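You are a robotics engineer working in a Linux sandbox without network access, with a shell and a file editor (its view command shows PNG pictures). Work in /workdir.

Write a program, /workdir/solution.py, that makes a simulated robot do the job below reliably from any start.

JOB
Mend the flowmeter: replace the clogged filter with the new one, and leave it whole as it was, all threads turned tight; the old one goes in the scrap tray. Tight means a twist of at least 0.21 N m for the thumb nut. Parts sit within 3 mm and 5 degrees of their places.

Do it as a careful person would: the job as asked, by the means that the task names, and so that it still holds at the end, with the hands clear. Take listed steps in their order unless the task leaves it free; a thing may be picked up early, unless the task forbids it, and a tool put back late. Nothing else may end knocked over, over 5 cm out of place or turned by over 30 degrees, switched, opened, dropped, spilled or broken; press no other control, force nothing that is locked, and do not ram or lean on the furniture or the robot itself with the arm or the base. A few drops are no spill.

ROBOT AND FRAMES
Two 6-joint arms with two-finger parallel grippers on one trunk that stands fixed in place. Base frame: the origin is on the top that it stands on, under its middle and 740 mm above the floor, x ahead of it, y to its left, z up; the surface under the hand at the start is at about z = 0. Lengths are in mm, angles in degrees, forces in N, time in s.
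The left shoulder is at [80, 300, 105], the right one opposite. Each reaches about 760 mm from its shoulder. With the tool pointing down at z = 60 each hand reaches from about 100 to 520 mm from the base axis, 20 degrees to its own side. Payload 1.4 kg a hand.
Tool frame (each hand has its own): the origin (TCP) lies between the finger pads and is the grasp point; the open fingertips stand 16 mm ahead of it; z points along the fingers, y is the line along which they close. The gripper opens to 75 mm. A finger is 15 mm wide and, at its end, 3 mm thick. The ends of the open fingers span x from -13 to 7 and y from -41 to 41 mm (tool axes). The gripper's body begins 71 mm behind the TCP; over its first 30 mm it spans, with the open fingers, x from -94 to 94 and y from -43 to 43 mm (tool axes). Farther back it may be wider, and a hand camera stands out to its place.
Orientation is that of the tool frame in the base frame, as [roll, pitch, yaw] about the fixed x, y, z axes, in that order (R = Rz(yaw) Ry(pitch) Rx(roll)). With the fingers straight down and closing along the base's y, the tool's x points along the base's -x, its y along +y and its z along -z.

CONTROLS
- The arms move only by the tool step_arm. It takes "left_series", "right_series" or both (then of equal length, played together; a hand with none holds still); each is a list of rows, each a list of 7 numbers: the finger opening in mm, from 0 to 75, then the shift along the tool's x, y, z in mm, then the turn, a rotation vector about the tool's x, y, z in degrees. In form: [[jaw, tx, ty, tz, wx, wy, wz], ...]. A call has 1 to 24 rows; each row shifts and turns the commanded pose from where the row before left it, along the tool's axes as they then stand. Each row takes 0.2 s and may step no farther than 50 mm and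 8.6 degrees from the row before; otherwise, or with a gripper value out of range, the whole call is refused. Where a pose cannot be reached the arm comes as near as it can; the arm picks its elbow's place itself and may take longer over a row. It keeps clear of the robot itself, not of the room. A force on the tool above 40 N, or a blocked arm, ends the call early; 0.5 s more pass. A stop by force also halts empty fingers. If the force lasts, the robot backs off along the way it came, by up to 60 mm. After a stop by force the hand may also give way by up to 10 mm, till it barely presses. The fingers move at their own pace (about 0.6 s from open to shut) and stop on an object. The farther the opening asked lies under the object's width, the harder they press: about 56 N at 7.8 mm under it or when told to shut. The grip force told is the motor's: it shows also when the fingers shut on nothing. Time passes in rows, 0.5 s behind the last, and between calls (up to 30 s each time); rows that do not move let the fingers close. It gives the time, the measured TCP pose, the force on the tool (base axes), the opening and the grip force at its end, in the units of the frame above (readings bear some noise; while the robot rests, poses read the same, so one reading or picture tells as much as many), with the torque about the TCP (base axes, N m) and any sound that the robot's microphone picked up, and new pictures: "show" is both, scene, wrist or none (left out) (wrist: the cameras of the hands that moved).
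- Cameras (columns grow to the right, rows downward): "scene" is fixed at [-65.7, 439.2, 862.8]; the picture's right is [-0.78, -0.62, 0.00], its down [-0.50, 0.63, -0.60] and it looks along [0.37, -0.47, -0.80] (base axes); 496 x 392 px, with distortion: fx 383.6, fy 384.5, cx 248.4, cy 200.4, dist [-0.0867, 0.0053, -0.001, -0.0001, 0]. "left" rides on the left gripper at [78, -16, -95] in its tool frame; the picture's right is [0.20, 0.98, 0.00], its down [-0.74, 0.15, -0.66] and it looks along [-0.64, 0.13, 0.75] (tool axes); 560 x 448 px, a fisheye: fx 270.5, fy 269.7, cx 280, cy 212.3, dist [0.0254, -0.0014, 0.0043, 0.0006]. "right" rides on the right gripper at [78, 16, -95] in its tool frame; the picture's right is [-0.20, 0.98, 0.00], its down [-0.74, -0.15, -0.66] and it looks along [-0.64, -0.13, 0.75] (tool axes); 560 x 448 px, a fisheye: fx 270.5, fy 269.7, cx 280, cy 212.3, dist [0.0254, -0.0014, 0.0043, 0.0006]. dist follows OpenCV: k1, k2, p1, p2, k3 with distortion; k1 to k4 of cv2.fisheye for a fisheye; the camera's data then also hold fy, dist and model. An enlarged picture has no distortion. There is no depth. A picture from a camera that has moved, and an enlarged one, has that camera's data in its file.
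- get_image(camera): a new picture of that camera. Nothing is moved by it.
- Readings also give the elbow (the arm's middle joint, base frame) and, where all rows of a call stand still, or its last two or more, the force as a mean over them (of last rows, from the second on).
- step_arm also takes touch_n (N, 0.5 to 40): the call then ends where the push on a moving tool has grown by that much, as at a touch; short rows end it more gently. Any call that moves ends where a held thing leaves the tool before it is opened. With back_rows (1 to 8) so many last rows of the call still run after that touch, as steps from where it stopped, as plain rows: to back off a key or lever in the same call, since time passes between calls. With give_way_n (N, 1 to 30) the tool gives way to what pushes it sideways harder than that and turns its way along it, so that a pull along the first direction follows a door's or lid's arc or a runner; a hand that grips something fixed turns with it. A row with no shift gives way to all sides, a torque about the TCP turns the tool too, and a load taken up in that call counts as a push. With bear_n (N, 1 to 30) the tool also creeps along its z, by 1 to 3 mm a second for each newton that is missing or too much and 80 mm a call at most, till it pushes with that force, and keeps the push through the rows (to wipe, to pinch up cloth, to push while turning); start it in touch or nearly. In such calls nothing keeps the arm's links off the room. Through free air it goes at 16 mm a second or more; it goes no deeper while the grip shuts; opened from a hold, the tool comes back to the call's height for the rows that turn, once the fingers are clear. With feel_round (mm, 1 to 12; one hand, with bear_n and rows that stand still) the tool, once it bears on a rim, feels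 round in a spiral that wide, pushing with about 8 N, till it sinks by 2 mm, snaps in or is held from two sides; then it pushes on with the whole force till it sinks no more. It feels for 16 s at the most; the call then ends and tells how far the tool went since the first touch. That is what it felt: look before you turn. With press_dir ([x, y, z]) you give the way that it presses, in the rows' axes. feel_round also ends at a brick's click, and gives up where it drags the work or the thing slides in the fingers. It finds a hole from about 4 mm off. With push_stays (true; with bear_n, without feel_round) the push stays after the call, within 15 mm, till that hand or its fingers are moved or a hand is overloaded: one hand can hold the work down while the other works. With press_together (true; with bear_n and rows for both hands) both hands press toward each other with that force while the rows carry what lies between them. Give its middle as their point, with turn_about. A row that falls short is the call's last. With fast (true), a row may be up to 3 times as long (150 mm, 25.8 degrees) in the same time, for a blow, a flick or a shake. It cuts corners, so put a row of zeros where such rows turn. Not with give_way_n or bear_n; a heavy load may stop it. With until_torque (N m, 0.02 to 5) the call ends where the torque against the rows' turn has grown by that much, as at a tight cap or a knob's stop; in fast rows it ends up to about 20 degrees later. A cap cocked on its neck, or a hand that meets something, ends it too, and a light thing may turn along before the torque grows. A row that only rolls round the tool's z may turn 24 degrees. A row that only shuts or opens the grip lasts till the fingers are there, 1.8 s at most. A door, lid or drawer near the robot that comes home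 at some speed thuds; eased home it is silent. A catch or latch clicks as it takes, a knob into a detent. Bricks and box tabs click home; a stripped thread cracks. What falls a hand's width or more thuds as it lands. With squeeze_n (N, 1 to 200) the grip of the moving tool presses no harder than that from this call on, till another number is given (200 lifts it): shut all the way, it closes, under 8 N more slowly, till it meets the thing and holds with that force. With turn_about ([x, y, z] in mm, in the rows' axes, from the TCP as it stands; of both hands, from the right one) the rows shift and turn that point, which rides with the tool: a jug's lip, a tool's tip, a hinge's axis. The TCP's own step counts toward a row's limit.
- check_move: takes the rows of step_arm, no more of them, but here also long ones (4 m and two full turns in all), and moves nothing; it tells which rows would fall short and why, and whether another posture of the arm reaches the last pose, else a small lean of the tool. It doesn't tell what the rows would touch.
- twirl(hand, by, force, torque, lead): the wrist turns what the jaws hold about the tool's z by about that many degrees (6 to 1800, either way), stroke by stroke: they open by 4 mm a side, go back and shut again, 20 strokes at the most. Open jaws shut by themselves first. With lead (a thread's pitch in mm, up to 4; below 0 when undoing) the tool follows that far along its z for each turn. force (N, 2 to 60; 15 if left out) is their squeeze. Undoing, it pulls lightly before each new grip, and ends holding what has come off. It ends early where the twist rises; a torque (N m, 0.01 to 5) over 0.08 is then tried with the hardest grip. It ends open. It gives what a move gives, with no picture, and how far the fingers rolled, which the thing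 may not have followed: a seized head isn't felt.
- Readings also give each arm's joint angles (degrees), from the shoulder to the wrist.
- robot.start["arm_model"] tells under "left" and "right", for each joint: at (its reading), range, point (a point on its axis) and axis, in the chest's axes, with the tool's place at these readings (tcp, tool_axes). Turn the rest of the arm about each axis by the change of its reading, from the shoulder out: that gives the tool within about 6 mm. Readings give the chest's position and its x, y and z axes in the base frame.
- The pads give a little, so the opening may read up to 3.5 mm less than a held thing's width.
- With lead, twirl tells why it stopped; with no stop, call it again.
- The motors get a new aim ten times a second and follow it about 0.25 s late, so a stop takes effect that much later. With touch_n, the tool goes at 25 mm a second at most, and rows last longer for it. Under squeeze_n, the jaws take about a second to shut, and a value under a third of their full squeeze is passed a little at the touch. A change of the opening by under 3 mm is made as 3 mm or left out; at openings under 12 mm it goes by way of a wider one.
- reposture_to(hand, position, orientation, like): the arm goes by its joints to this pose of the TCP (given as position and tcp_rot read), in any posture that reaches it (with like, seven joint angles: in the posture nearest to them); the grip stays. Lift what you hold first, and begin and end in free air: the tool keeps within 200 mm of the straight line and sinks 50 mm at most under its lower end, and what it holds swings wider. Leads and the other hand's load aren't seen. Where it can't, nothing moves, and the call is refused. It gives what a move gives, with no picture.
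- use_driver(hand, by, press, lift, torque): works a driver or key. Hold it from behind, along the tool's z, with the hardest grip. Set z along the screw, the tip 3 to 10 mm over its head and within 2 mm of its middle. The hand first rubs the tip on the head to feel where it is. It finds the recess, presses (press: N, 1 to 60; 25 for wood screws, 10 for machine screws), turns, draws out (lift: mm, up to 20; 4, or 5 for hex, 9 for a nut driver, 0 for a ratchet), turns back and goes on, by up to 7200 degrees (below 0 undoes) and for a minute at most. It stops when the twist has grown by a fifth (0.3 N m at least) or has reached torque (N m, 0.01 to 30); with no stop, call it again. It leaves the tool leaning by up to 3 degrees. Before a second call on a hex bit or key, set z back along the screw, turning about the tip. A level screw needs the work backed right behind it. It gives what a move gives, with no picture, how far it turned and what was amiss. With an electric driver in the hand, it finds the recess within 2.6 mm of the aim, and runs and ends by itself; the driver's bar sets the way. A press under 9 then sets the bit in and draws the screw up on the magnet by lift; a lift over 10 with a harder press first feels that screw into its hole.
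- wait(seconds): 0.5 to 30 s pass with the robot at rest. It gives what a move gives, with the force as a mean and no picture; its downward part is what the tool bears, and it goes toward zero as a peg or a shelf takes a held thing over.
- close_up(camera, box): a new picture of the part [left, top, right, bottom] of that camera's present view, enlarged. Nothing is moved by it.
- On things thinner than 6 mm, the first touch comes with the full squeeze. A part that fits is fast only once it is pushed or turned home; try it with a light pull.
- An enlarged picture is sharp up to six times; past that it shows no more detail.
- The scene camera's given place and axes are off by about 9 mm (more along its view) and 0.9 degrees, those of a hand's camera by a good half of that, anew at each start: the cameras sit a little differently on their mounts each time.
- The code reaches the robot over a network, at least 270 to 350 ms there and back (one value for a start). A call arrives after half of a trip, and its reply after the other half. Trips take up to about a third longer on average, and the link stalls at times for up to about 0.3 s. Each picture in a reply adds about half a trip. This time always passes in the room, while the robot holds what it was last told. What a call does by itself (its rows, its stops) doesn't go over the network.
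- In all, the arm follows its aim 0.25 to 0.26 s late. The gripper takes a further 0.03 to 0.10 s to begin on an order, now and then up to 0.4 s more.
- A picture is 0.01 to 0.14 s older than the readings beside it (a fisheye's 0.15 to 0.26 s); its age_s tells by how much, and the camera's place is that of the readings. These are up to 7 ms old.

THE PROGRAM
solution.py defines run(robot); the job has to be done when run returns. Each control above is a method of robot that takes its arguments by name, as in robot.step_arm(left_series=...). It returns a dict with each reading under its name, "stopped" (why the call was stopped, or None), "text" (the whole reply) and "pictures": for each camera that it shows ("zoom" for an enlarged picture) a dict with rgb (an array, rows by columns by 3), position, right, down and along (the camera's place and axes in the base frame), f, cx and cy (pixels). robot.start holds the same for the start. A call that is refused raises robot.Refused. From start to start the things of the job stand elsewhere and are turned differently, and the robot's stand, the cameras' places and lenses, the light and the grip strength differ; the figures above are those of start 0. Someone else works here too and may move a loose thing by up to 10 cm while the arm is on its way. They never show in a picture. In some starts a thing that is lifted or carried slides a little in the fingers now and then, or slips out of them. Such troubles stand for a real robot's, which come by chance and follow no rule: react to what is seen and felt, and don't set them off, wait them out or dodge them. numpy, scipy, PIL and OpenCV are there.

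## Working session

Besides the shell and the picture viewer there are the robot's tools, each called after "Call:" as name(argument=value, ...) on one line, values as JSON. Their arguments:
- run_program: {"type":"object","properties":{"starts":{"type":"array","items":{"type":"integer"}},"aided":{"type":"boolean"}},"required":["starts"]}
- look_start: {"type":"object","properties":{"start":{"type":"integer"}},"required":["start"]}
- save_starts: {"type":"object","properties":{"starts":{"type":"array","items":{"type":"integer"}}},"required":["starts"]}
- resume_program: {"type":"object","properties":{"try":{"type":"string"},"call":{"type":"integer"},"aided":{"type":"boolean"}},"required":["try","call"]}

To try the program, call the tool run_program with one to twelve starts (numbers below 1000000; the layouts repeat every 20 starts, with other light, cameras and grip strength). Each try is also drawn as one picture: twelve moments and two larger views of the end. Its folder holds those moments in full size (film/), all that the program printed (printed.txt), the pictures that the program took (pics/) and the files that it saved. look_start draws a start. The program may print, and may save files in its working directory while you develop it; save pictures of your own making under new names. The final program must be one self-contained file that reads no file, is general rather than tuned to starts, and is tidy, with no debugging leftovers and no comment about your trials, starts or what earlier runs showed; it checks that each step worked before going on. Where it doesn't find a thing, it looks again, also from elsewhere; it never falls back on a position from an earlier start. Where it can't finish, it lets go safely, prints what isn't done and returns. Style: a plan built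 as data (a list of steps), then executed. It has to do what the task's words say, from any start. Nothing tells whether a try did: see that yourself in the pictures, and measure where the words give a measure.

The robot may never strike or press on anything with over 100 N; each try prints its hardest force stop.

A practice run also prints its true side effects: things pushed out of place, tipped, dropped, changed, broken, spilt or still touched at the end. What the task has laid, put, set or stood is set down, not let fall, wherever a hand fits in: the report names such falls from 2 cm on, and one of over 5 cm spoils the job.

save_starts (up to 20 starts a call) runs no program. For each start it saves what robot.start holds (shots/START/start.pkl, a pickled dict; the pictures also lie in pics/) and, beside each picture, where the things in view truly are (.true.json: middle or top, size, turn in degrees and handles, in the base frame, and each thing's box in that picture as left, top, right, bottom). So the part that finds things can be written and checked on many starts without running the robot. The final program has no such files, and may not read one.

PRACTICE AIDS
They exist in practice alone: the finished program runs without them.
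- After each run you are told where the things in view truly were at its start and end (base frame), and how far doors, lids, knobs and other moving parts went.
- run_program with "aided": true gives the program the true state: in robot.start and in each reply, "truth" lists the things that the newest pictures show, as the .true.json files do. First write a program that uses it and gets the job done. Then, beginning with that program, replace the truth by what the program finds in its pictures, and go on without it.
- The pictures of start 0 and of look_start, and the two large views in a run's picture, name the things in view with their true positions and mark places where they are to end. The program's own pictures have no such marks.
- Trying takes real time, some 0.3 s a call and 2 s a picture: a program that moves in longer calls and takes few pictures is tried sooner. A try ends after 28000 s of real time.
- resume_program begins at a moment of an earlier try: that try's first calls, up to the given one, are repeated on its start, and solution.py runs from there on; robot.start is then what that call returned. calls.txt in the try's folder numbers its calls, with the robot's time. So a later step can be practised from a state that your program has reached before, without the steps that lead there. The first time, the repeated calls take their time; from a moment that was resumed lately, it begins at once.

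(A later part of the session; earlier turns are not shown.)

```bash
cd /workdir; wc -l src/*.py dev/*.py; ls runs | tail -5
```

```text
   152 src/1_geometry.py
   333 src/2_vision.py
    81 src/3_models.py
   194 src/4_hand.py
   307 src/5_job.py
     2 dev/build.py
    22 dev/dbg.py
    28 dev/dims.py
    45 dev/dims2.py
   143 dev/hand.py
    45 dev/kin.py
    20 dev/lm.py
  1065 dev/main.py
    14 dev/models.py
    10 dev/mont.py
    16 dev/survey.py
    24 dev/t1.py
    15 dev/t10.py
    29 dev/t2.py
    13 dev/t3.py
    51 dev/t4.py
    27 dev/t5.py
    41 dev/t6.py
    29 dev/t7.py
     9 dev/t8.py
    21 dev/t9.py
    27 dev/v.py
   174 dev/vis.py
    86 dev/w.py
    58 dev/x.py
  3081 total
017_start18
017_start5
017_start7
018_start18
019_start18
```

```bash
cd /workdir; cat src/1_geometry.py src/2_vision.py
```

```text
"""Replaces the clogged filter of the flowmeter.

Lengths are in mm and angles in degrees, except in twists, whose turns are in radians. Poses are
4 x 4 matrices. The world frame stands on the table under the middle of the meter, with x toward
the outlet. Things are found by fitting the outlines of simple solids to the pictures; the same
fits calibrate each arm against the meter. PLAN, at the end, lists the steps.
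"""
from dataclasses import dataclass, field, replace

import cv2
import numpy as np
from scipy.ndimage import gaussian_filter1d
from scipy.spatial import ConvexHull
from scipy.spatial.transform import Rotation


class Failed(Exception):
    """A step could not be done."""


class Lost(Failed):
    """The held part has left the fingers."""


# ---------------------------------------------------------------- geometry

def turn(vector):
    return cv2.Rodrigues(np.asarray(vector, float))[0]


def rx(angle):
    return turn([np.radians(angle), 0, 0])


def ry(angle):
    return turn([0, np.radians(angle), 0])


def rz(angle):
    return turn([0, 0, np.radians(angle)])


def frame(position=(0, 0, 0), axes=np.eye(3)):
    pose = np.eye(4)
    pose[:3, :3], pose[:3, 3] = axes, position
    return pose


def inverse(pose):
    return frame(-pose[:3, :3].T @ pose[:3, 3], pose[:3, :3].T)


def apply(pose, points):
    return np.asarray(points, float) @ pose[:3, :3].T + pose[:3, 3]


def raised(pose, height):
    return frame([0, 0, height]) @ pose


def twist(vector):
    return frame(vector[:3], turn(vector[3:]))


def untwist(pose):
    return np.r_[pose[:3, 3], Rotation.from_matrix(pose[:3, :3]).as_rotvec()]


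def length(vector):
    return np.linalg.norm(vector, axis=-1)


def unit(vector):
    return vector / np.maximum(length(vector), 1e-9)[..., None]


def bearing(vector):
    return np.degrees(np.arctan2(vector[1], vector[0]))


def polar(radius, angle):
    return radius * rz(angle)[:2, 0]


def wrapped(angle, period=360):
    return (angle + period / 2) % period - period / 2


def lean(pose):
    """The angle between a pose's z axis and the vertical."""
    return np.degrees(np.arccos(np.clip(pose[2, 2], -1, 1)))


def spread(mm, degrees):
    """The information matrix of a twist that is known to these standard deviations."""
    return np.diag(np.r_[np.broadcast_to(mm, 3), np.radians(np.broadcast_to(degrees, 3))] ** -2.0)


def line(start, end, step=10):
    """Poses along the straight way from one pose to another, the first left out."""
    shift, swing = end[:3, 3] - start[:3, 3], untwist(inverse(start) @ end)[3:]
    count = int(max(length(shift) / step, np.degrees(length(swing)) / 8)) + 1
    return [frame(start[:3, 3] + shift * s, start[:3, :3] @ turn(swing * s)) for s in np.arange(1, count + 1) / count]


def reach_pose(tips, heading, tilt):
    """The tool with its fingertips at a point, tilted from straight down toward a heading."""
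    axes = rz(heading) @ ry(180 - tilt)
    return frame(np.asarray(tips, float) - axes @ FINGERTIPS, axes)


# ---------------------------------------------------------------- the arms' build

FINGERTIPS = np.array([1.5, 0, 16])
HAND_CAMERA = np.array([78, 0, -95])
FOOT = {"left": np.array([60, 300, 105.0]), "right": np.array([60, -300, 105.0])}
JOINT_LOW = np.array([-148, -88, 25, -88, -88, -118.0])
JOINT_HIGH = np.array([148, 118, 175, 88, 88, 118.0])
UPPER_ARM, FOREARM = 264, np.array([-60, 0, 245])
SHOULDER, WRIST, HAND = 20, 74, np.array([44, 0, 166.3])


def forward(joints):
    """The tool's pose, from the foot of the arm."""
    axes = rz(joints[0])
    position = axes[:, 0] * SHOULDER
    for angle, link in zip(joints[1:4], ([0, 0, UPPER_ARM], FOREARM, [0, 0, WRIST])):
        axes = axes @ ry(angle)
        position = position + axes @ link
    axes = axes @ rx(joints[4]) @ rz(joints[5])
    return frame(position + axes @ HAND, axes)


def backward(pose):
    """The joint angles for a tool pose from the foot of the arm, or None if it is too far."""
    wrist = apply(pose, -HAND)
    swing = bearing(wrist)
    axes = rz(-swing) @ pose[:3, :3]
    yaw = np.degrees(np.arcsin(np.clip(-axes[1, 2], -1, 1)))
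    pitch = np.degrees(np.arctan2(axes[0, 2], axes[2, 2])) % 360
    roll = bearing((ry(pitch) @ rx(yaw)).T @ axes[:, 0])
    x, _, z = rz(-swing) @ wrist - ry(pitch)[:, 2] * WRIST - [SHOULDER, 0, 0]
    forearm = length(FOREARM)
    cosine = (x * x + z * z - UPPER_ARM ** 2 - forearm ** 2) / (2 * UPPER_ARM * forearm)
    if abs(cosine) > 1:
        return None
    bend = np.arccos(cosine)
    shoulder = bearing([z, x]) - bearing([UPPER_ARM + forearm * cosine, forearm * np.sin(bend)])
    elbow = np.degrees(bend) + bearing([FOREARM[2], -FOREARM[0]])
    return np.array([swing, shoulder, elbow, pitch - shoulder - elbow, yaw, roll])


# ---------------------------------------------------------------- pictures and solids

GREEN, BLUE, METAL, BRASS, YELLOW, TEAL, BLACK, RED, DIRT, UNKNOWN = range(10)
PAINTS = np.array([[100, 165, 130], [80, 130, 200], [185, 182, 186], [185, 155, 70], [225, 195, 65],
                   [25, 105, 105], [52, 52, 50], [170, 40, 35], [110, 85, 55], [128, 128, 128]], float)
HUES = np.array([GREEN, BLUE, YELLOW, TEAL, RED, DIRT])
DARK = (BLACK, DIRT)
SHADED = 16  # added to the paint of a wall that is darker than the top beside it


def tint(rgb):
    """Red and blue against green, and brightness, on a log scale."""
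    log = np.log(rgb + 14.0)
    return np.stack([log[..., 0] - log[..., 1], log[..., 2] - log[..., 1], log.mean(-1)], -1)


class Picture:
    def __init__(self, data):
        self.rgb = np.asarray(data["rgb"], np.float32)
        self.size = np.array(self.rgb.shape[1::-1])
        self.focal = np.array([data["f"], data.get("fy", data["f"])])
        self.middle = np.array([data["cx"], data["cy"]]) - 0.5
        self.fisheye = data.get("model") == "fisheye"
        self.dist = np.asarray(data.get("dist", np.zeros(5)), float)
        u, _, v = np.linalg.svd(np.array([data["right"], data["down"], data["along"]]).T)
        self.pose = frame(data["position"], u @ v)

    def project(self, points):
        """The pixels of points in the camera's frame."""
        k = self.dist
        if self.fisheye:
            radius = np.maximum(length(points[..., :2]), 1e-9)
            angle = np.arctan2(radius, points[..., 2])
            bent = angle * np.polyval(np.r_[k[3::-1], 1], np.minimum(angle ** 2, 2))
            plane = points[..., :2] * (bent / radius)[..., None]
        else:
            plane = points[..., :2] / np.maximum(points[..., 2:], 1e-3)
            square = np.minimum((plane ** 2).sum(-1, keepdims=True), 2)
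            skew = k[[3, 2]]
            plane = plane * (np.polyval([k[4], k[1], k[0], 1], square) + 2 * (plane @ skew)[..., None]) + square * skew
        return plane * self.focal + self.middle

    def rays(self, pixels):
        """The directions of pixels in the camera's frame."""
        guess = (np.asarray(pixels, float) - self.middle) / self.focal
        for _ in range(6):
            angle = np.maximum(length(guess), 1e-9)[..., None]
            sides = [guess * np.sin(angle) / angle, np.cos(angle)] if self.fisheye else [guess, np.ones_like(angle)]
            rays = np.concatenate(sides, -1)
            guess = guess + 0.9 * np.clip((pixels - self.project(rays)) / self.focal, -0.3, 0.3)
        return unit(rays)

    def shows(self, pixels, border=3):
        inside = ((pixels > border) & (pixels < self.size - 1 - border)).all(-1)
        return inside & (length((pixels - self.middle) / self.focal) < 1.04) if self.fisheye else inside

    def colours(self, pixels):
        """The colours at a two-dimensional array of pixels."""
        return cv2.remap(self.rgb, pixels.astype(np.float32), None, cv2.INTER_LINEAR, borderMode=cv2.BORDER_REPLICATE)

    def paints(self, points):
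        """The paint that shows at each of a two-dimensional array of points in the camera's frame."""
        pixels = self.project(points)
        seen = tint(self.colours(pixels))
        colour, bright = length(seen[..., :2]), seen[..., 2] > 4.3
        paints = HUES[np.argmax(seen[..., :2] @ unit(tint(PAINTS[HUES])[:, :2]).T, -1)]
        paints = np.where(colour > np.where(bright, 0.14, 0.22), paints, np.where(bright, METAL, DIRT))
        return np.where(self.shows(pixels) & (points[..., 2] > 0.3 * length(points)), paints, UNKNOWN)


@dataclass
class Round:
    """An upright cylinder."""
    radius: float
    bottom: float
    top: float
    paint: int
    at: np.ndarray = field(default_factory=lambda: np.zeros(2))
    edges: bool = True
    shaded: bool = False

    def moved(self, pose):
        x, y, z = apply(pose, [*self.at, 0])
        return replace(self, at=np.array([x, y]), bottom=self.bottom + z, top=self.top + z)

    def distance(self, points):
        beyond = np.stack([length(points[..., :2] - self.at) - self.radius, points[..., 2] - self.top])
        return np.where((beyond > 0).all(0), np.hypot(*beyond), beyond.max(0))

    def hit(self, eye, rays):
        """How far each ray goes to the surface, and whether it meets a wall there."""
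        off = eye[:2] - self.at
        a, b = (rays[:, :2] ** 2).sum(1) + 1e-12, rays[:, :2] @ off
        square = b * b - a * (off @ off - self.radius ** 2)
        root = np.sqrt(np.maximum(square, 0))
        ends = (np.array([[self.bottom], [self.top]]) - eye[2]) / np.where(abs(rays[:, 2]) < 1e-9, 1e-9, rays[:, 2])
        wall, cap = (-b - root) / a, ends.min(0)
        enter, leave = np.maximum(wall, cap), np.minimum((root - b) / a, ends.max(0))
        return np.where((square > 0) & (enter < leave) & (enter > 0), enter, np.inf), wall > cap

    def outline(self, eye, spacing):
        """Points on the edges that face the eye, each with the edge's direction."""
        angles = np.linspace(0, 2 * np.pi, int(np.clip(2 * np.pi * self.radius / spacing, 12, 240)), endpoint=False)
        out = np.c_[np.cos(angles), np.sin(angles)]
        off, rows = eye[:2] - self.at, []
        for z, open_end in ((self.bottom, eye[2] < self.bottom), (self.top, eye[2] > self.top)):
            rim = np.c_[self.at + self.radius * out, np.full(len(out), z), -out[:, 1], out[:, 0], 0 * angles]
            rows.extend(rim[(out @ off > self.radius) | open_end])
        if length(off) > self.radius:
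            side = np.degrees(np.arccos(self.radius / length(off)))
            for angle in (bearing(off) - side, bearing(off) + side):
                foot = self.at + polar(self.radius, angle)
                rows.extend([*foot, z, 0, 0, 1] for z in np.arange(self.bottom + spacing / 2, self.top, spacing))
        return np.reshape(rows, (-1, 6))


class Block:
    """The convex hull of some corners."""

    def __init__(self, corners, paint, edges=True, shaded=False):
        self.corners, self.paint, self.edges, self.shaded = np.array(corners, float), paint, edges, shaded
        hull = ConvexHull(self.corners)
        self.faces, self.walls = hull.equations, hull.equations[:, 2] < 0.9
        self.links = np.array([(i, j, *np.delete(hull.simplices[i], k))
                               for i, around in enumerate(hull.neighbors) for k, j in enumerate(around) if i < j])

    def moved(self, pose):
        return Block(apply(pose, self.corners), self.paint, self.edges, self.shaded)

    def distance(self, points):
        return (points @ self.faces[:, :3].T + self.faces[:, 3]).max(-1)

    def hit(self, eye, rays):
        slope = rays @ self.faces[:, :3].T
        depth = -(self.faces @ np.r_[eye, 1]) / np.where(abs(slope) < 1e-9, 1e-9, slope)
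        entries = np.where(slope <= -1e-9, depth, -np.inf)
        enter, leave = entries.max(1), np.where(slope > -1e-9, depth, np.inf).min(1)
        return np.where((enter < leave) & (enter > 0), enter, np.inf), self.walls[entries.argmax(1)]

    def outline(self, eye, spacing):
        facing, rows = (self.faces @ np.r_[eye, 1] > 0) * (1 + (self.walls & self.shaded)), []
        for _, _, i, j in self.links[facing[self.links[:, 0]] != facing[self.links[:, 1]]]:
            edge = self.corners[j] - self.corners[i]
            steps = np.arange(spacing / 2, length(edge), spacing)
            rows.extend(np.c_[self.corners[i] + np.outer(steps, unit(edge)), np.tile(unit(edge), (len(steps), 1))])
        return np.reshape(rows, (-1, 6))


def cast(bodies, rays):
    """The depth and the paint that each ray meets among (solids, pose in the camera) pairs."""
    depth, paint = np.full(len(rays), np.inf), np.full(len(rays), GREEN)
    for solids, pose in bodies:
        eye, local = inverse(pose)[:3, 3], rays @ pose[:3, :3]
        for solid in solids:
            reach, wall = solid.hit(eye, local)
            nearer = reach < depth
            depth[nearer], paint[nearer] = reach[nearer], solid.paint + SHADED * (wall[nearer] & solid.shaded)
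    return depth, paint


# ---------------------------------------------------------------- fitting outlines

class Outline:
    """The places where a body at a pose should show a change of colour in a picture."""

    def __init__(self, picture, solids, pose, others):
        eye = inverse(pose)[:3, 3]
        spacing = 5 * max(length(eye), 60) / picture.focal[0]
        edges = [(solid.outline(eye, spacing), solid.paint) for solid in solids if solid.edges]
        rows = np.vstack([np.c_[edge, np.full(len(edge), paint)] for edge, paint in edges])
        seen = apply(pose, rows[:, :3])
        rows = rows[picture.shows(picture.project(seen), 5) & (seen[:, 2] > 5)]
        points, own = rows[:, :3], rows[:, 6]
        pixels = picture.project(apply(pose, points))
        along = unit(picture.project(apply(pose, points + 0.05 * rows[:, 3:6])) - pixels)
        normals = along[:, ::-1] * [-1, 1]
        probes = pixels + np.array([-2.5, -0.4, 0, 0.4, 2.5])[:, None, None] * normals
        depth, paint = (a.reshape(5, -1) for a in cast([(solids, pose)] + others, picture.rays(probes.reshape(-1, 2))))
        keep = (depth[2] > length(apply(pose, points)) - 2.5) & (paint != UNKNOWN).all(0) & (paint[1] != paint[3])
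        keep &= (paint[[1, 3]] % SHADED == own).any(0)
        for far, near, other in (paint[[0, 1, 3]], paint[[4, 3, 1]]):
            keep &= (far == near) | ((near == other + SHADED) & (far == BLUE))
        self.picture, self.pose = picture, pose
        self.points, self.pixels, self.normals = points[keep], pixels[keep], normals[keep]
        self.before, self.after = paint[1][keep], paint[3][keep]

    def scan(self, reach):
        """Across each edge: the offsets, the colours there, and how well their change fits."""
        offsets = np.arange(-reach - 4, reach + 4.01, 0.5)
        pixels = self.pixels[:, None] + offsets[:, None] * self.normals[:, None]
        along = (self.normals[:, ::-1] * [1, -1])[:, None]
        colours = np.mean([self.picture.colours(pixels + k * along) for k in (-1.5, -0.5, 0.5, 1.5)], 0)
        before, after = self.before % SHADED, self.after % SHADED
        wanted = tint(PAINTS[after]) - tint(PAINTS[before])
        wanted[:, 2] *= np.isin(before, DARK) | np.isin(after, DARK)
        wanted[:, 2] += 0.45 * (before == after) * np.sign(self.before - self.after)
        change = 7.5 * gaussian_filter1d(tint(colours), 2.4, axis=1, order=1, mode="nearest")
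        match = (change * wanted[:, None]).sum(-1) / (wanted ** 2).sum(-1)[:, None]
        stray = length((change - match[..., None] * wanted[:, None])[..., :2]) / length(wanted)[:, None]
        score = np.clip(match - 0.3 * stray, -0.15, 1) + 0.5 * np.tanh(length(change) / 0.3)
        return offsets, colours, score * self.picture.shows(pixels, 1)

    def errors(self, reach):
        """How many pixels off each edge is seen, and whether it is seen at all."""
        offsets, colours, score = self.scan(reach)
        score = score * ((score >= np.roll(score, 1, 1)) & (score >= np.roll(score, -1, 1)) & (abs(offsets) <= reach))
        best = np.argmax(score * np.exp(-(offsets / reach) ** 2), 1)
        rows = np.arange(len(best))
        window = colours[rows[:, None], np.clip(best[:, None] + np.arange(-6, 7), 0, len(offsets) - 1)]
        first = window[:, :3].mean(1, keepdims=True)
        step = window[:, -3:].mean(1, keepdims=True) - first
        level = ((window - first) * step).sum(-1) / ((step ** 2).sum(-1) + 1e-6)
        return offsets[best] + 0.5 * (0.5 - np.clip(level[:, 2:-2], -0.2, 1.2)).sum(1), score[rows, best] > 0.25

    def best_shift(self, reach):
        """The shift in the picture that puts most of the outline on fitting edges."""
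        offsets, _, score = self.scan(reach * 1.3)
        score = gaussian_filter1d(np.clip(score - 0.2, 0, 0.9), 2 + reach / 6, axis=1)
        shifts = np.mgrid[-reach:reach:41j, -reach:reach:41j].reshape(2, -1).T
        shifts = shifts[length(shifts) <= reach]
        index = np.round((shifts @ self.normals.T - offsets[0]) * 2).astype(int)
        votes = score[np.arange(len(score)), index].sum(1)
        return shifts[np.argmax(votes * (1 - 0.25 * (length(shifts) / reach) ** 2))]

    def slopes(self):
        """How each edge moves across itself with a twist of the body."""
        steps = np.diag([1e-2] * 3 + [1e-4] * 3)
        moved = [self.picture.project(apply(self.pose @ twist(step), self.points)) for step in steps]
        return ((np.array(moved) - self.pixels) * self.normals).sum(-1).T / steps.diagonal()


@dataclass
class Fit:
    pose: np.ndarray
    information: np.ndarray = None
    share: float = 0.0  # of the outline that lies on edges of the picture
    count: int = 0


def fit(picture, solids, guess, others, known, search):
    """Fits a body's pose in the camera, starting from a guess that is up to `search` pixels off."""
    pose, outline = guess, Outline(picture, solids, guess, others)
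    if len(outline.points) >= 12 and search > 6:
        middle = outline.pixels.mean(0)
        rays = picture.rays(np.array([middle, middle + outline.best_shift(search)]))
        pose = frame(axes=turn(np.cross(*rays))) @ pose
    for reach in [r for r in (12, 8) if r < 0.6 * search] + [5, 4, 3, 2.5]:
        outline = Outline(picture, solids, pose, others)
        if len(outline.points) < 12:
            return Fit(guess)
        (errors, seen), slopes = outline.errors(reach), outline.slopes()
        so_far, step = untwist(inverse(guess) @ pose), np.zeros(6)
        for width in reach / np.array([2, 3, 4, 4]):
            weights = seen / (1 + ((errors - slopes @ step) / width) ** 2) ** 2 / (1.2 if reach > 3 else 0.8) ** 2
            information = slopes.T @ (slopes * weights[:, None])
            step = np.linalg.solve(information + known, slopes.T @ (weights * errors) - known @ so_far)
        pose = pose @ twist(step)
    good = seen & (abs(errors - slopes @ step) < np.sqrt(max(picture.focal[0] / 270, 1)))
    return Fit(pose, information, good.mean(), good.sum())


# ---------------------------------------------------------------- searching the table

CELL = 5
GRID = np.mgrid[-650:651:CELL, -650:651:CELL].transpose(1, 2, 0).astype(float)


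def from_above(solids, places):
    """The height and the paint of what is uppermost at each place."""
    eye = 1e5
    rays = unit(np.c_[places.reshape(-1, 2), np.full(places.size // 2, -eye)])
    depth, paint = cast([(solids, frame([0, 0, -eye]))], rays)
    return np.maximum(eye + depth * rays[:, 2], 0).reshape(places.shape[:-1]), (paint % SHADED).reshape(places.shape[:-1])


def likely_poses(picture, view, solids, yaws, ground, allowed):
    """The poses, best first, at which a standing body would show its colours amid those of the ground."""
    floor, backdrop = ground
    reach = int(max(abs(solid.outline(np.array([0, 0, 999]), 5)[:, :2]).max() for solid in solids) * 1.3 / CELL) + 4
    middle = slice(len(GRID) // 2 - reach, len(GRID) // 2 + reach + 1)
    layers, scores = {}, []

    def share(mask, paint, height):
        if (paint, height) not in layers:
            seen = picture.paints(apply(view, np.dstack([GRID, floor + height])))
            layers[paint, height] = seen == (backdrop if paint == GREEN else YELLOW if paint == BRASS else paint)
        return cv2.filter2D(layers[paint, height].astype(np.float32), -1, mask / mask.sum(), borderType=cv2.BORDER_CONSTANT)

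    for yaw in yaws:
        height, paint = from_above([solid.moved(frame(axes=rz(yaw))) for solid in solids], GRID[middle, middle])
        around = cv2.dilate(np.uint8(paint != GREEN), np.ones((9, 9))) & (paint == GREEN)
        height = np.round(height / 12) * 12
        score = share(around, GREEN, 0)
        for own in set(paint.ravel()) - {GREEN, UNKNOWN}:
            score = score * sum(share(mask, own, z) * mask.sum() for z in set(height[paint == own])
                                for mask in [(paint == own) & (height == z)]) / (paint == own).sum()
        scores.append(score * allowed)
    best, poses = np.max(scores, 0), []
    while best.max() > 0.08 and len(poses) < 3:
        cell = np.unravel_index(best.argmax(), best.shape)
        poses.append(frame([*GRID[cell], floor[cell]], rz(yaws[np.argmax([score[cell] for score in scores])])))
        best[length(GRID - GRID[cell]) < reach * CELL] = 0
    return poses


class Camera:
    def __init__(self, robot, name):
        self.robot, self.name = robot, name
        self.lens = Picture(robot.start["pictures"][name])
        self.mount = inverse(self.lens.pose)

    @property
    def view(self):
        """The world in the camera's frame."""
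        return self.mount

    def riders(self, *but):
        """The bodies that move with the camera."""
        return []

    def picture(self, around=None, radius=0):
        """The whole view, or a close-up of a ball round a point of the world."""
        if around is None:
            return Picture(self.robot.get_image(camera=self.name)["pictures"][self.name])
        point = apply(self.view, around)
        half = np.clip(radius * self.lens.focal[0] / length(point), 30, 170)
        middle = np.clip(self.lens.project(point), half, self.lens.size - half)
        return self.close_up([*(middle - half), *(middle + half)])

    def close_up(self, corners):
        return Picture(self.robot.close_up(camera=self.name, box=[int(v) for v in corners])["pictures"]["zoom"])
```

```bash
cd /workdir; cat src/3_models.py src/4_hand.py
```

```text
# ---------------------------------------------------------------- shapes of things

def box(xs, ys, zs):
    return [(x, y, z) for x in xs for y in ys for z in zs]


# Cross-sections of a finger from tip to root, with y counted from the face of its pad.
FINGER = np.array([[(7, 0, 16), (7, 2.72, 16), (-5.6, 2.45, 16), (-5.6, 0, 16)],
                   [(7.1, 0, -11.2), (7.1, 7.5, -11.2), (-28.8, 4.5, -11.2), (-28.8, 0.75, -11.2)],
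                   [(7.3, 3, -54), (7.3, 25.1, -54), (-65.2, 15, -54), (-65.2, 1.9, -54)]])


def hand_solids(gap):
    fingers = [Block((FINGER[k:k + 2].reshape(-1, 3) + [0, gap / 2 + 0.16, 0]) * [1, side, 1], BLACK)
               for side in (-1, 1) for k in (0, 1)]
    return fingers + [Block(box((-94, 10), (-75, 75), (-52, -95)), UNKNOWN, edges=False)]


def hand_points(gap):
    """Points on the fingers, the gripper's body and its camera, for checking clearance."""
    sections = np.vstack([np.linspace(FINGER[0], FINGER[1], 7), np.linspace(FINGER[1], FINGER[2], 8)[1:]])
    finger = np.linspace(sections, np.roll(sections, 1, 1), 4, endpoint=False).reshape(-1, 3) + [0, gap / 2, 0]
    body = box(np.linspace(-94, 10, 8), np.linspace(-43, 43, 7), [-71])
    camera = box(np.linspace(10, 70, 4), (-20, 0, 20), [-90]) + box((62, 78, 94), (-32, -11, 11, 32), (-80, -110))
    return np.vstack([finger, finger * [1, -1, 1], body, camera])


STUD_ANGLES = (0, 120, 240)
STUDS = [polar(68, angle) for angle in STUD_ANGLES]
DISC_TOP, LUG_TOP, STUD_TOP = 56, 62, 84.5
PITCH, THREAD_LENGTH = 1.25, 8
BODY = [Block([(sx * x, sy * y, z) for sx in (-1, 1) for sy in (-1, 1)
               for x, y, z in ((90.6, 90.6, 0), (95, 90.6, 4.4), (90.6, 95, 4.4),
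                               (95, 90.6, 45.6), (90.6, 95, 45.6), (90.6, 90.6, 50))], BLUE),
        Round(89.85, 50, DISC_TOP, METAL, shaded=True),
        Block(box((-18, 18), (-122, 122), (0, 5)), UNKNOWN, edges=False),
        Block(box((90, 130), (-18, 18), (6, 44)), UNKNOWN, edges=False),
        Block(box((-95.5, -90), (-80, 80), (11, 36)), UNKNOWN, edges=False)]
BODY += [Round(4, DISC_TOP, STUD_TOP, UNKNOWN, stud, edges=False) for stud in STUDS]
NUT = [Round(14, 5, 15.8, BRASS), Round(9, 0, 5, BRASS)]
NOZZLE = [Round(29, 0, 74, METAL, shaded=True)] + [Round(14, 0, 6, METAL, stud, shaded=True) for stud in STUDS]
NOZZLE += [Block(box((25, 60), (-11.2, 11.2), (0, 6)), METAL, shaded=True).moved(frame(axes=rz(angle)))
           for angle in STUD_ANGLES]
STRAIGHTENER = [Round(24, 4, 34, TEAL, shaded=True), Round(20.3, 30, 34.02, METAL)]
NEW_FILTER = [Round(24, 0.6, 27.2, YELLOW, shaded=True)]
OLD_FILTER = [Round(24, 0.6, 27.2, DIRT, shaded=True)]
TRAY = [Block(box((-79, 79), (-64, 64), (0, 40)), RED)]


@dataclass(eq=False)
class Part:
    """A loose thing. Its frame lies under its middle; its first solid is the one to grip."""
    name: str
    solids: list
    pose: np.ndarray = None
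    grip_height: float = 0  # of the fingertips
    squeeze: float = 20
    fixed: bool = False  # it sits in its place in the meter

    @property
    def width(self):
        return 2 * self.solids[0].radius

    @property
    def height(self):
        return self.solids[0].top

    def placed(self, pose=None):
        return [solid.moved(self.pose if pose is None else pose) for solid in self.solids]

    def points(self):
        """Points round its underside."""
        return np.array([[*(solid.at + polar(solid.radius, angle)), solid.bottom]
                         for solid in self.solids for angle in range(0, 360, 30)])


def clearance(points, solids):
    """The least distance of points (of each set of them, if there are several) from solids and the table."""
    return np.min([points[..., 2]] + [solid.distance(points) for solid in solids], 0).min(-1)


# ---------------------------------------------------------------- one arm

class Hand:
    """Moves one arm in the world frame and keeps learning how far its readings are off.

    The errors are the zero of each joint (6), a twist of the tool (6), a twist of the foot (6)
    and the sag of three links. A Kalman filter updates them from each look at the meter.
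    """

    def __init__(self, robot, side, meter):
        self.robot, self.side, self.reply = robot, side, robot.start
        self.anchor = inverse(meter) @ frame(FOOT[side])
        self.errors = np.zeros(21)
        self.errors[[6, 8]] = -1.5
        self.doubt = np.diag(np.r_[np.radians([1, 1, 1.2, 3, 3, 2]), 1.2, 1, 1.5, np.radians([0.3, 0.3, 0.6]),
                                   18, 18, 8, np.radians([0.8, 0.8, 2.5, 0.3, 0.3, 0.3])] ** 2)
        self.lens = Picture(robot.start["pictures"][side])
        self.mount = inverse(self.lens.pose) @ self.reading  # the tool in the camera's frame
        self.command = self.angles
        self.lag = np.zeros(6)  # of the joints behind their command
        self.jaw = 75
        self.held, self.hold = None, None  # a part, and its pose in the tool
        self.calibrated = False

    def sense(self, name):
        return self.reply[f"{self.side}_{name}"]

    @property
    def reading(self):
        return frame(self.sense("position"), Rotation.from_euler("xyz", self.sense("tcp_rot"), True).as_matrix())

    @property
    def angles(self):
        return backward(frame(-FOOT[self.side]) @ self.reading)

    @property
    def pose(self):
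        return self.model(self.angles)

    @property
    def aim(self):
        """The pose that the tool would come to if nothing held it back."""
        return self.model(self.command - self.lag)

    @property
    def foot(self):
        return self.anchor @ twist(self.errors[12:18])

    @staticmethod
    def offsets(angles, errors):
        sag = errors[18:] * np.sin(np.radians(np.cumsum(angles[1:4])))
        return np.degrees(errors[:6] + np.r_[0, sag, 0, 0])

    def model(self, angles, errors=None):
        errors = self.errors if errors is None else errors
        return self.anchor @ twist(errors[12:18]) @ forward(angles + self.offsets(angles, errors)) @ twist(errors[6:12])

    def solve(self, pose):
        """The joint readings at which the tool truly has a pose."""
        angles = backward(inverse(self.foot) @ pose @ inverse(twist(self.errors[6:12])))
        return None if angles is None else angles - self.offsets(angles - np.degrees(self.errors[:6]), self.errors)

    def margin(self, pose):
        """How far a pose is from the joints' limits and from bringing the camera onto the arm's foot."""
        angles = self.solve(pose)
        if angles is None:
            return -99
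        camera = apply(pose, HAND_CAMERA) - self.foot[:3, 3]
        return min(*(angles - JOINT_LOW), *(JOINT_HIGH - angles), (length(camera[:2]) - 90) / 3)

    def heading_to(self, point):
        return bearing(np.asarray(point)[:2] - self.foot[:2, 3])

    def eased(self, pose):
        """The pose, leaned about the fingertips no more than the arm needs to reach it."""
        tips = apply(pose, FINGERTIPS)
        axis = np.r_[polar(1, self.heading_to(tips) - 90), 0]
        for angle in sorted(range(-20, 60), key=abs):
            leaned = frame(tips, turn(axis * np.radians(angle))) @ frame(-tips) @ pose
            if self.margin(leaned) > 2:
                return leaned
        raise Failed(f"a pose is out of the {self.side} arm's reach")

    # -- motion

    def play(self, steps, learn=0.0, **options):
        """Runs (jaw, joint readings) rows. Returns why they were stopped, if they were."""
        for first in range(0, len(steps), 24):
            rows = []
            for self.jaw, angles in steps[first:first + 24]:
                step = untwist(inverse(forward(self.command)) @ forward(angles + self.lag))
                rows.append(np.r_[self.jaw, step[:3], np.degrees(step[3:])].round(4).tolist())
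                self.command = angles + self.lag
            self.reply = self.robot.step_arm(**{f"{self.side}_series": rows}, **options)
            if self.reply["stopped"] or "out of reach" in self.reply["text"]:
                self.command = self.angles
                return self.reply["stopped"] or "out of reach"
        self.lag += learn * (self.command - self.angles - self.lag)
        return None

    def rows(self, poses, jaw, step=30, swing=7.5, start=None):
        """Rows through some poses, none longer than `step` mm and `swing` degrees."""
        steps, last = [], self.command - self.lag if start is None else start
        for pose in poses:
            angles = self.solve(pose)
            if angles is None:
                raise Failed(f"a pose is out of the {self.side} arm's reach")
            way = [forward(between) for between in np.linspace(last, angles, 7)]
            pieces = np.array([untwist(inverse(a) @ b) for a, b in zip(way, way[1:])])
            count = int(6 * max(length(pieces[:, :3]).max() / step, np.degrees(length(pieces[:, 3:]).max()) / swing)) + 1
            steps += [(jaw, between) for between in np.linspace(last, angles, count + 1)[1:]]
            last = angles
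        return steps

    def run(self, steps, learn=0.0, **options):
        stopped = self.play(steps, learn, **options)
        if self.held and self.sense("finger_gap") < self.held.width - 6:
            raise Lost(f"the {self.held.name} slipped from the fingers")
        if stopped:
            raise Failed(f"the {self.side} arm was stopped: {stopped}")

    def move(self, poses, step=30, learn=0.5):
        self.run(self.rows(poses, self.jaw, step), learn)

    def slide(self, pose, step=10, learn=0.0):
        self.move(line(self.aim, pose, step), step + 1, learn)

    def settle(self, pose, within=0.8):
        """Corrects for the joints' friction until the tool is at a pose."""
        for _ in range(4):
            if length(self.pose[:3, 3] - pose[:3, 3]) < within:
                return
            self.lag += 0.6 * (self.command - self.angles - self.lag)
            self.slide(pose)

    def grip(self, jaw, squeeze=200):
        self.run([(jaw, self.command - self.lag)], squeeze_n=squeeze)

    def synchronise(self):
        """Gives the arm an absolute command, so that later rows start from a known one."""
        pose = frame(FOOT[self.side]) @ forward(self.command)
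        self.reply = self.robot.reposture_to(
            hand=self.side, position=pose[:3, 3].tolist(), like=self.sense("joint angles"),
            orientation=Rotation.from_matrix(pose[:3, :3]).as_euler("xyz", True).tolist())
        self.lag = self.command - self.angles

    # -- its camera

    @property
    def view(self):
        """The world in the camera's frame."""
        return self.mount @ inverse(self.pose)

    def picture(self, around=None, radius=0):
        """The whole view, or a close-up of a ball round a point of the world."""
        if around is None:
            return Picture(self.robot.get_image(camera=self.side)["pictures"][self.side])
        point = apply(self.view, around)
        half = min(radius * self.lens.focal[0] / length(point), 170)
        middle = np.clip(self.lens.project(point), half, self.lens.size - half)
        reply = self.robot.close_up(camera=self.side, box=[int(v) for v in (*(middle - half), *(middle + half))])
        return Picture(reply["pictures"]["zoom"])

    def calibrate_mount(self):
        """Finds the camera's true place on the gripper from the outline of the open fingers."""
        picture = Picture(self.robot.close_up(camera=self.side, box=[130, 110, 430, 370])["pictures"]["zoom"])
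        fingers = hand_solids(self.sense("finger_gap"))
        rough = fit(picture, fingers, self.mount, [], spread(6, 3), 45)
        found = Fit(frame(rough.pose[:3, 3], self.mount[:3, :3]))
        for search in (12, 4):
            found = fit(picture, fingers, found.pose, [], spread(6, 0.3), search)
        if found.share > 0.6:
            self.mount = found.pose
        return found.share > 0.6

    def slopes(self, errors):
        """How the world, as the camera sees it, twists with each error."""
        angles = self.angles
        back = inverse(self.model(angles, errors))
        return np.stack([untwist(self.model(angles, errors + d) @ back) / -1e-5 for d in np.eye(21) * 1e-5], 1)

    def correct(self, found):
        """Takes in a fit of the meter."""
        trust = np.linalg.inv(np.linalg.inv(found.information / 4 + spread(100, 30)) + np.linalg.inv(spread(0.15, 0.05)))
        self.doubt[6:12, 6:12] += np.linalg.inv(spread(0.2, 0.04))
        known, errors = np.linalg.inv(self.doubt), self.errors.copy()
        for _ in range(3):
            slopes = self.slopes(errors)
            off = untwist(self.model(self.angles, errors) @ inverse(self.mount) @ found.pose)
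            self.doubt = np.linalg.inv(slopes.T @ trust @ slopes + known)
            errors += self.doubt @ (slopes.T @ trust @ off - known @ (errors - self.errors))
        self.errors = errors
```

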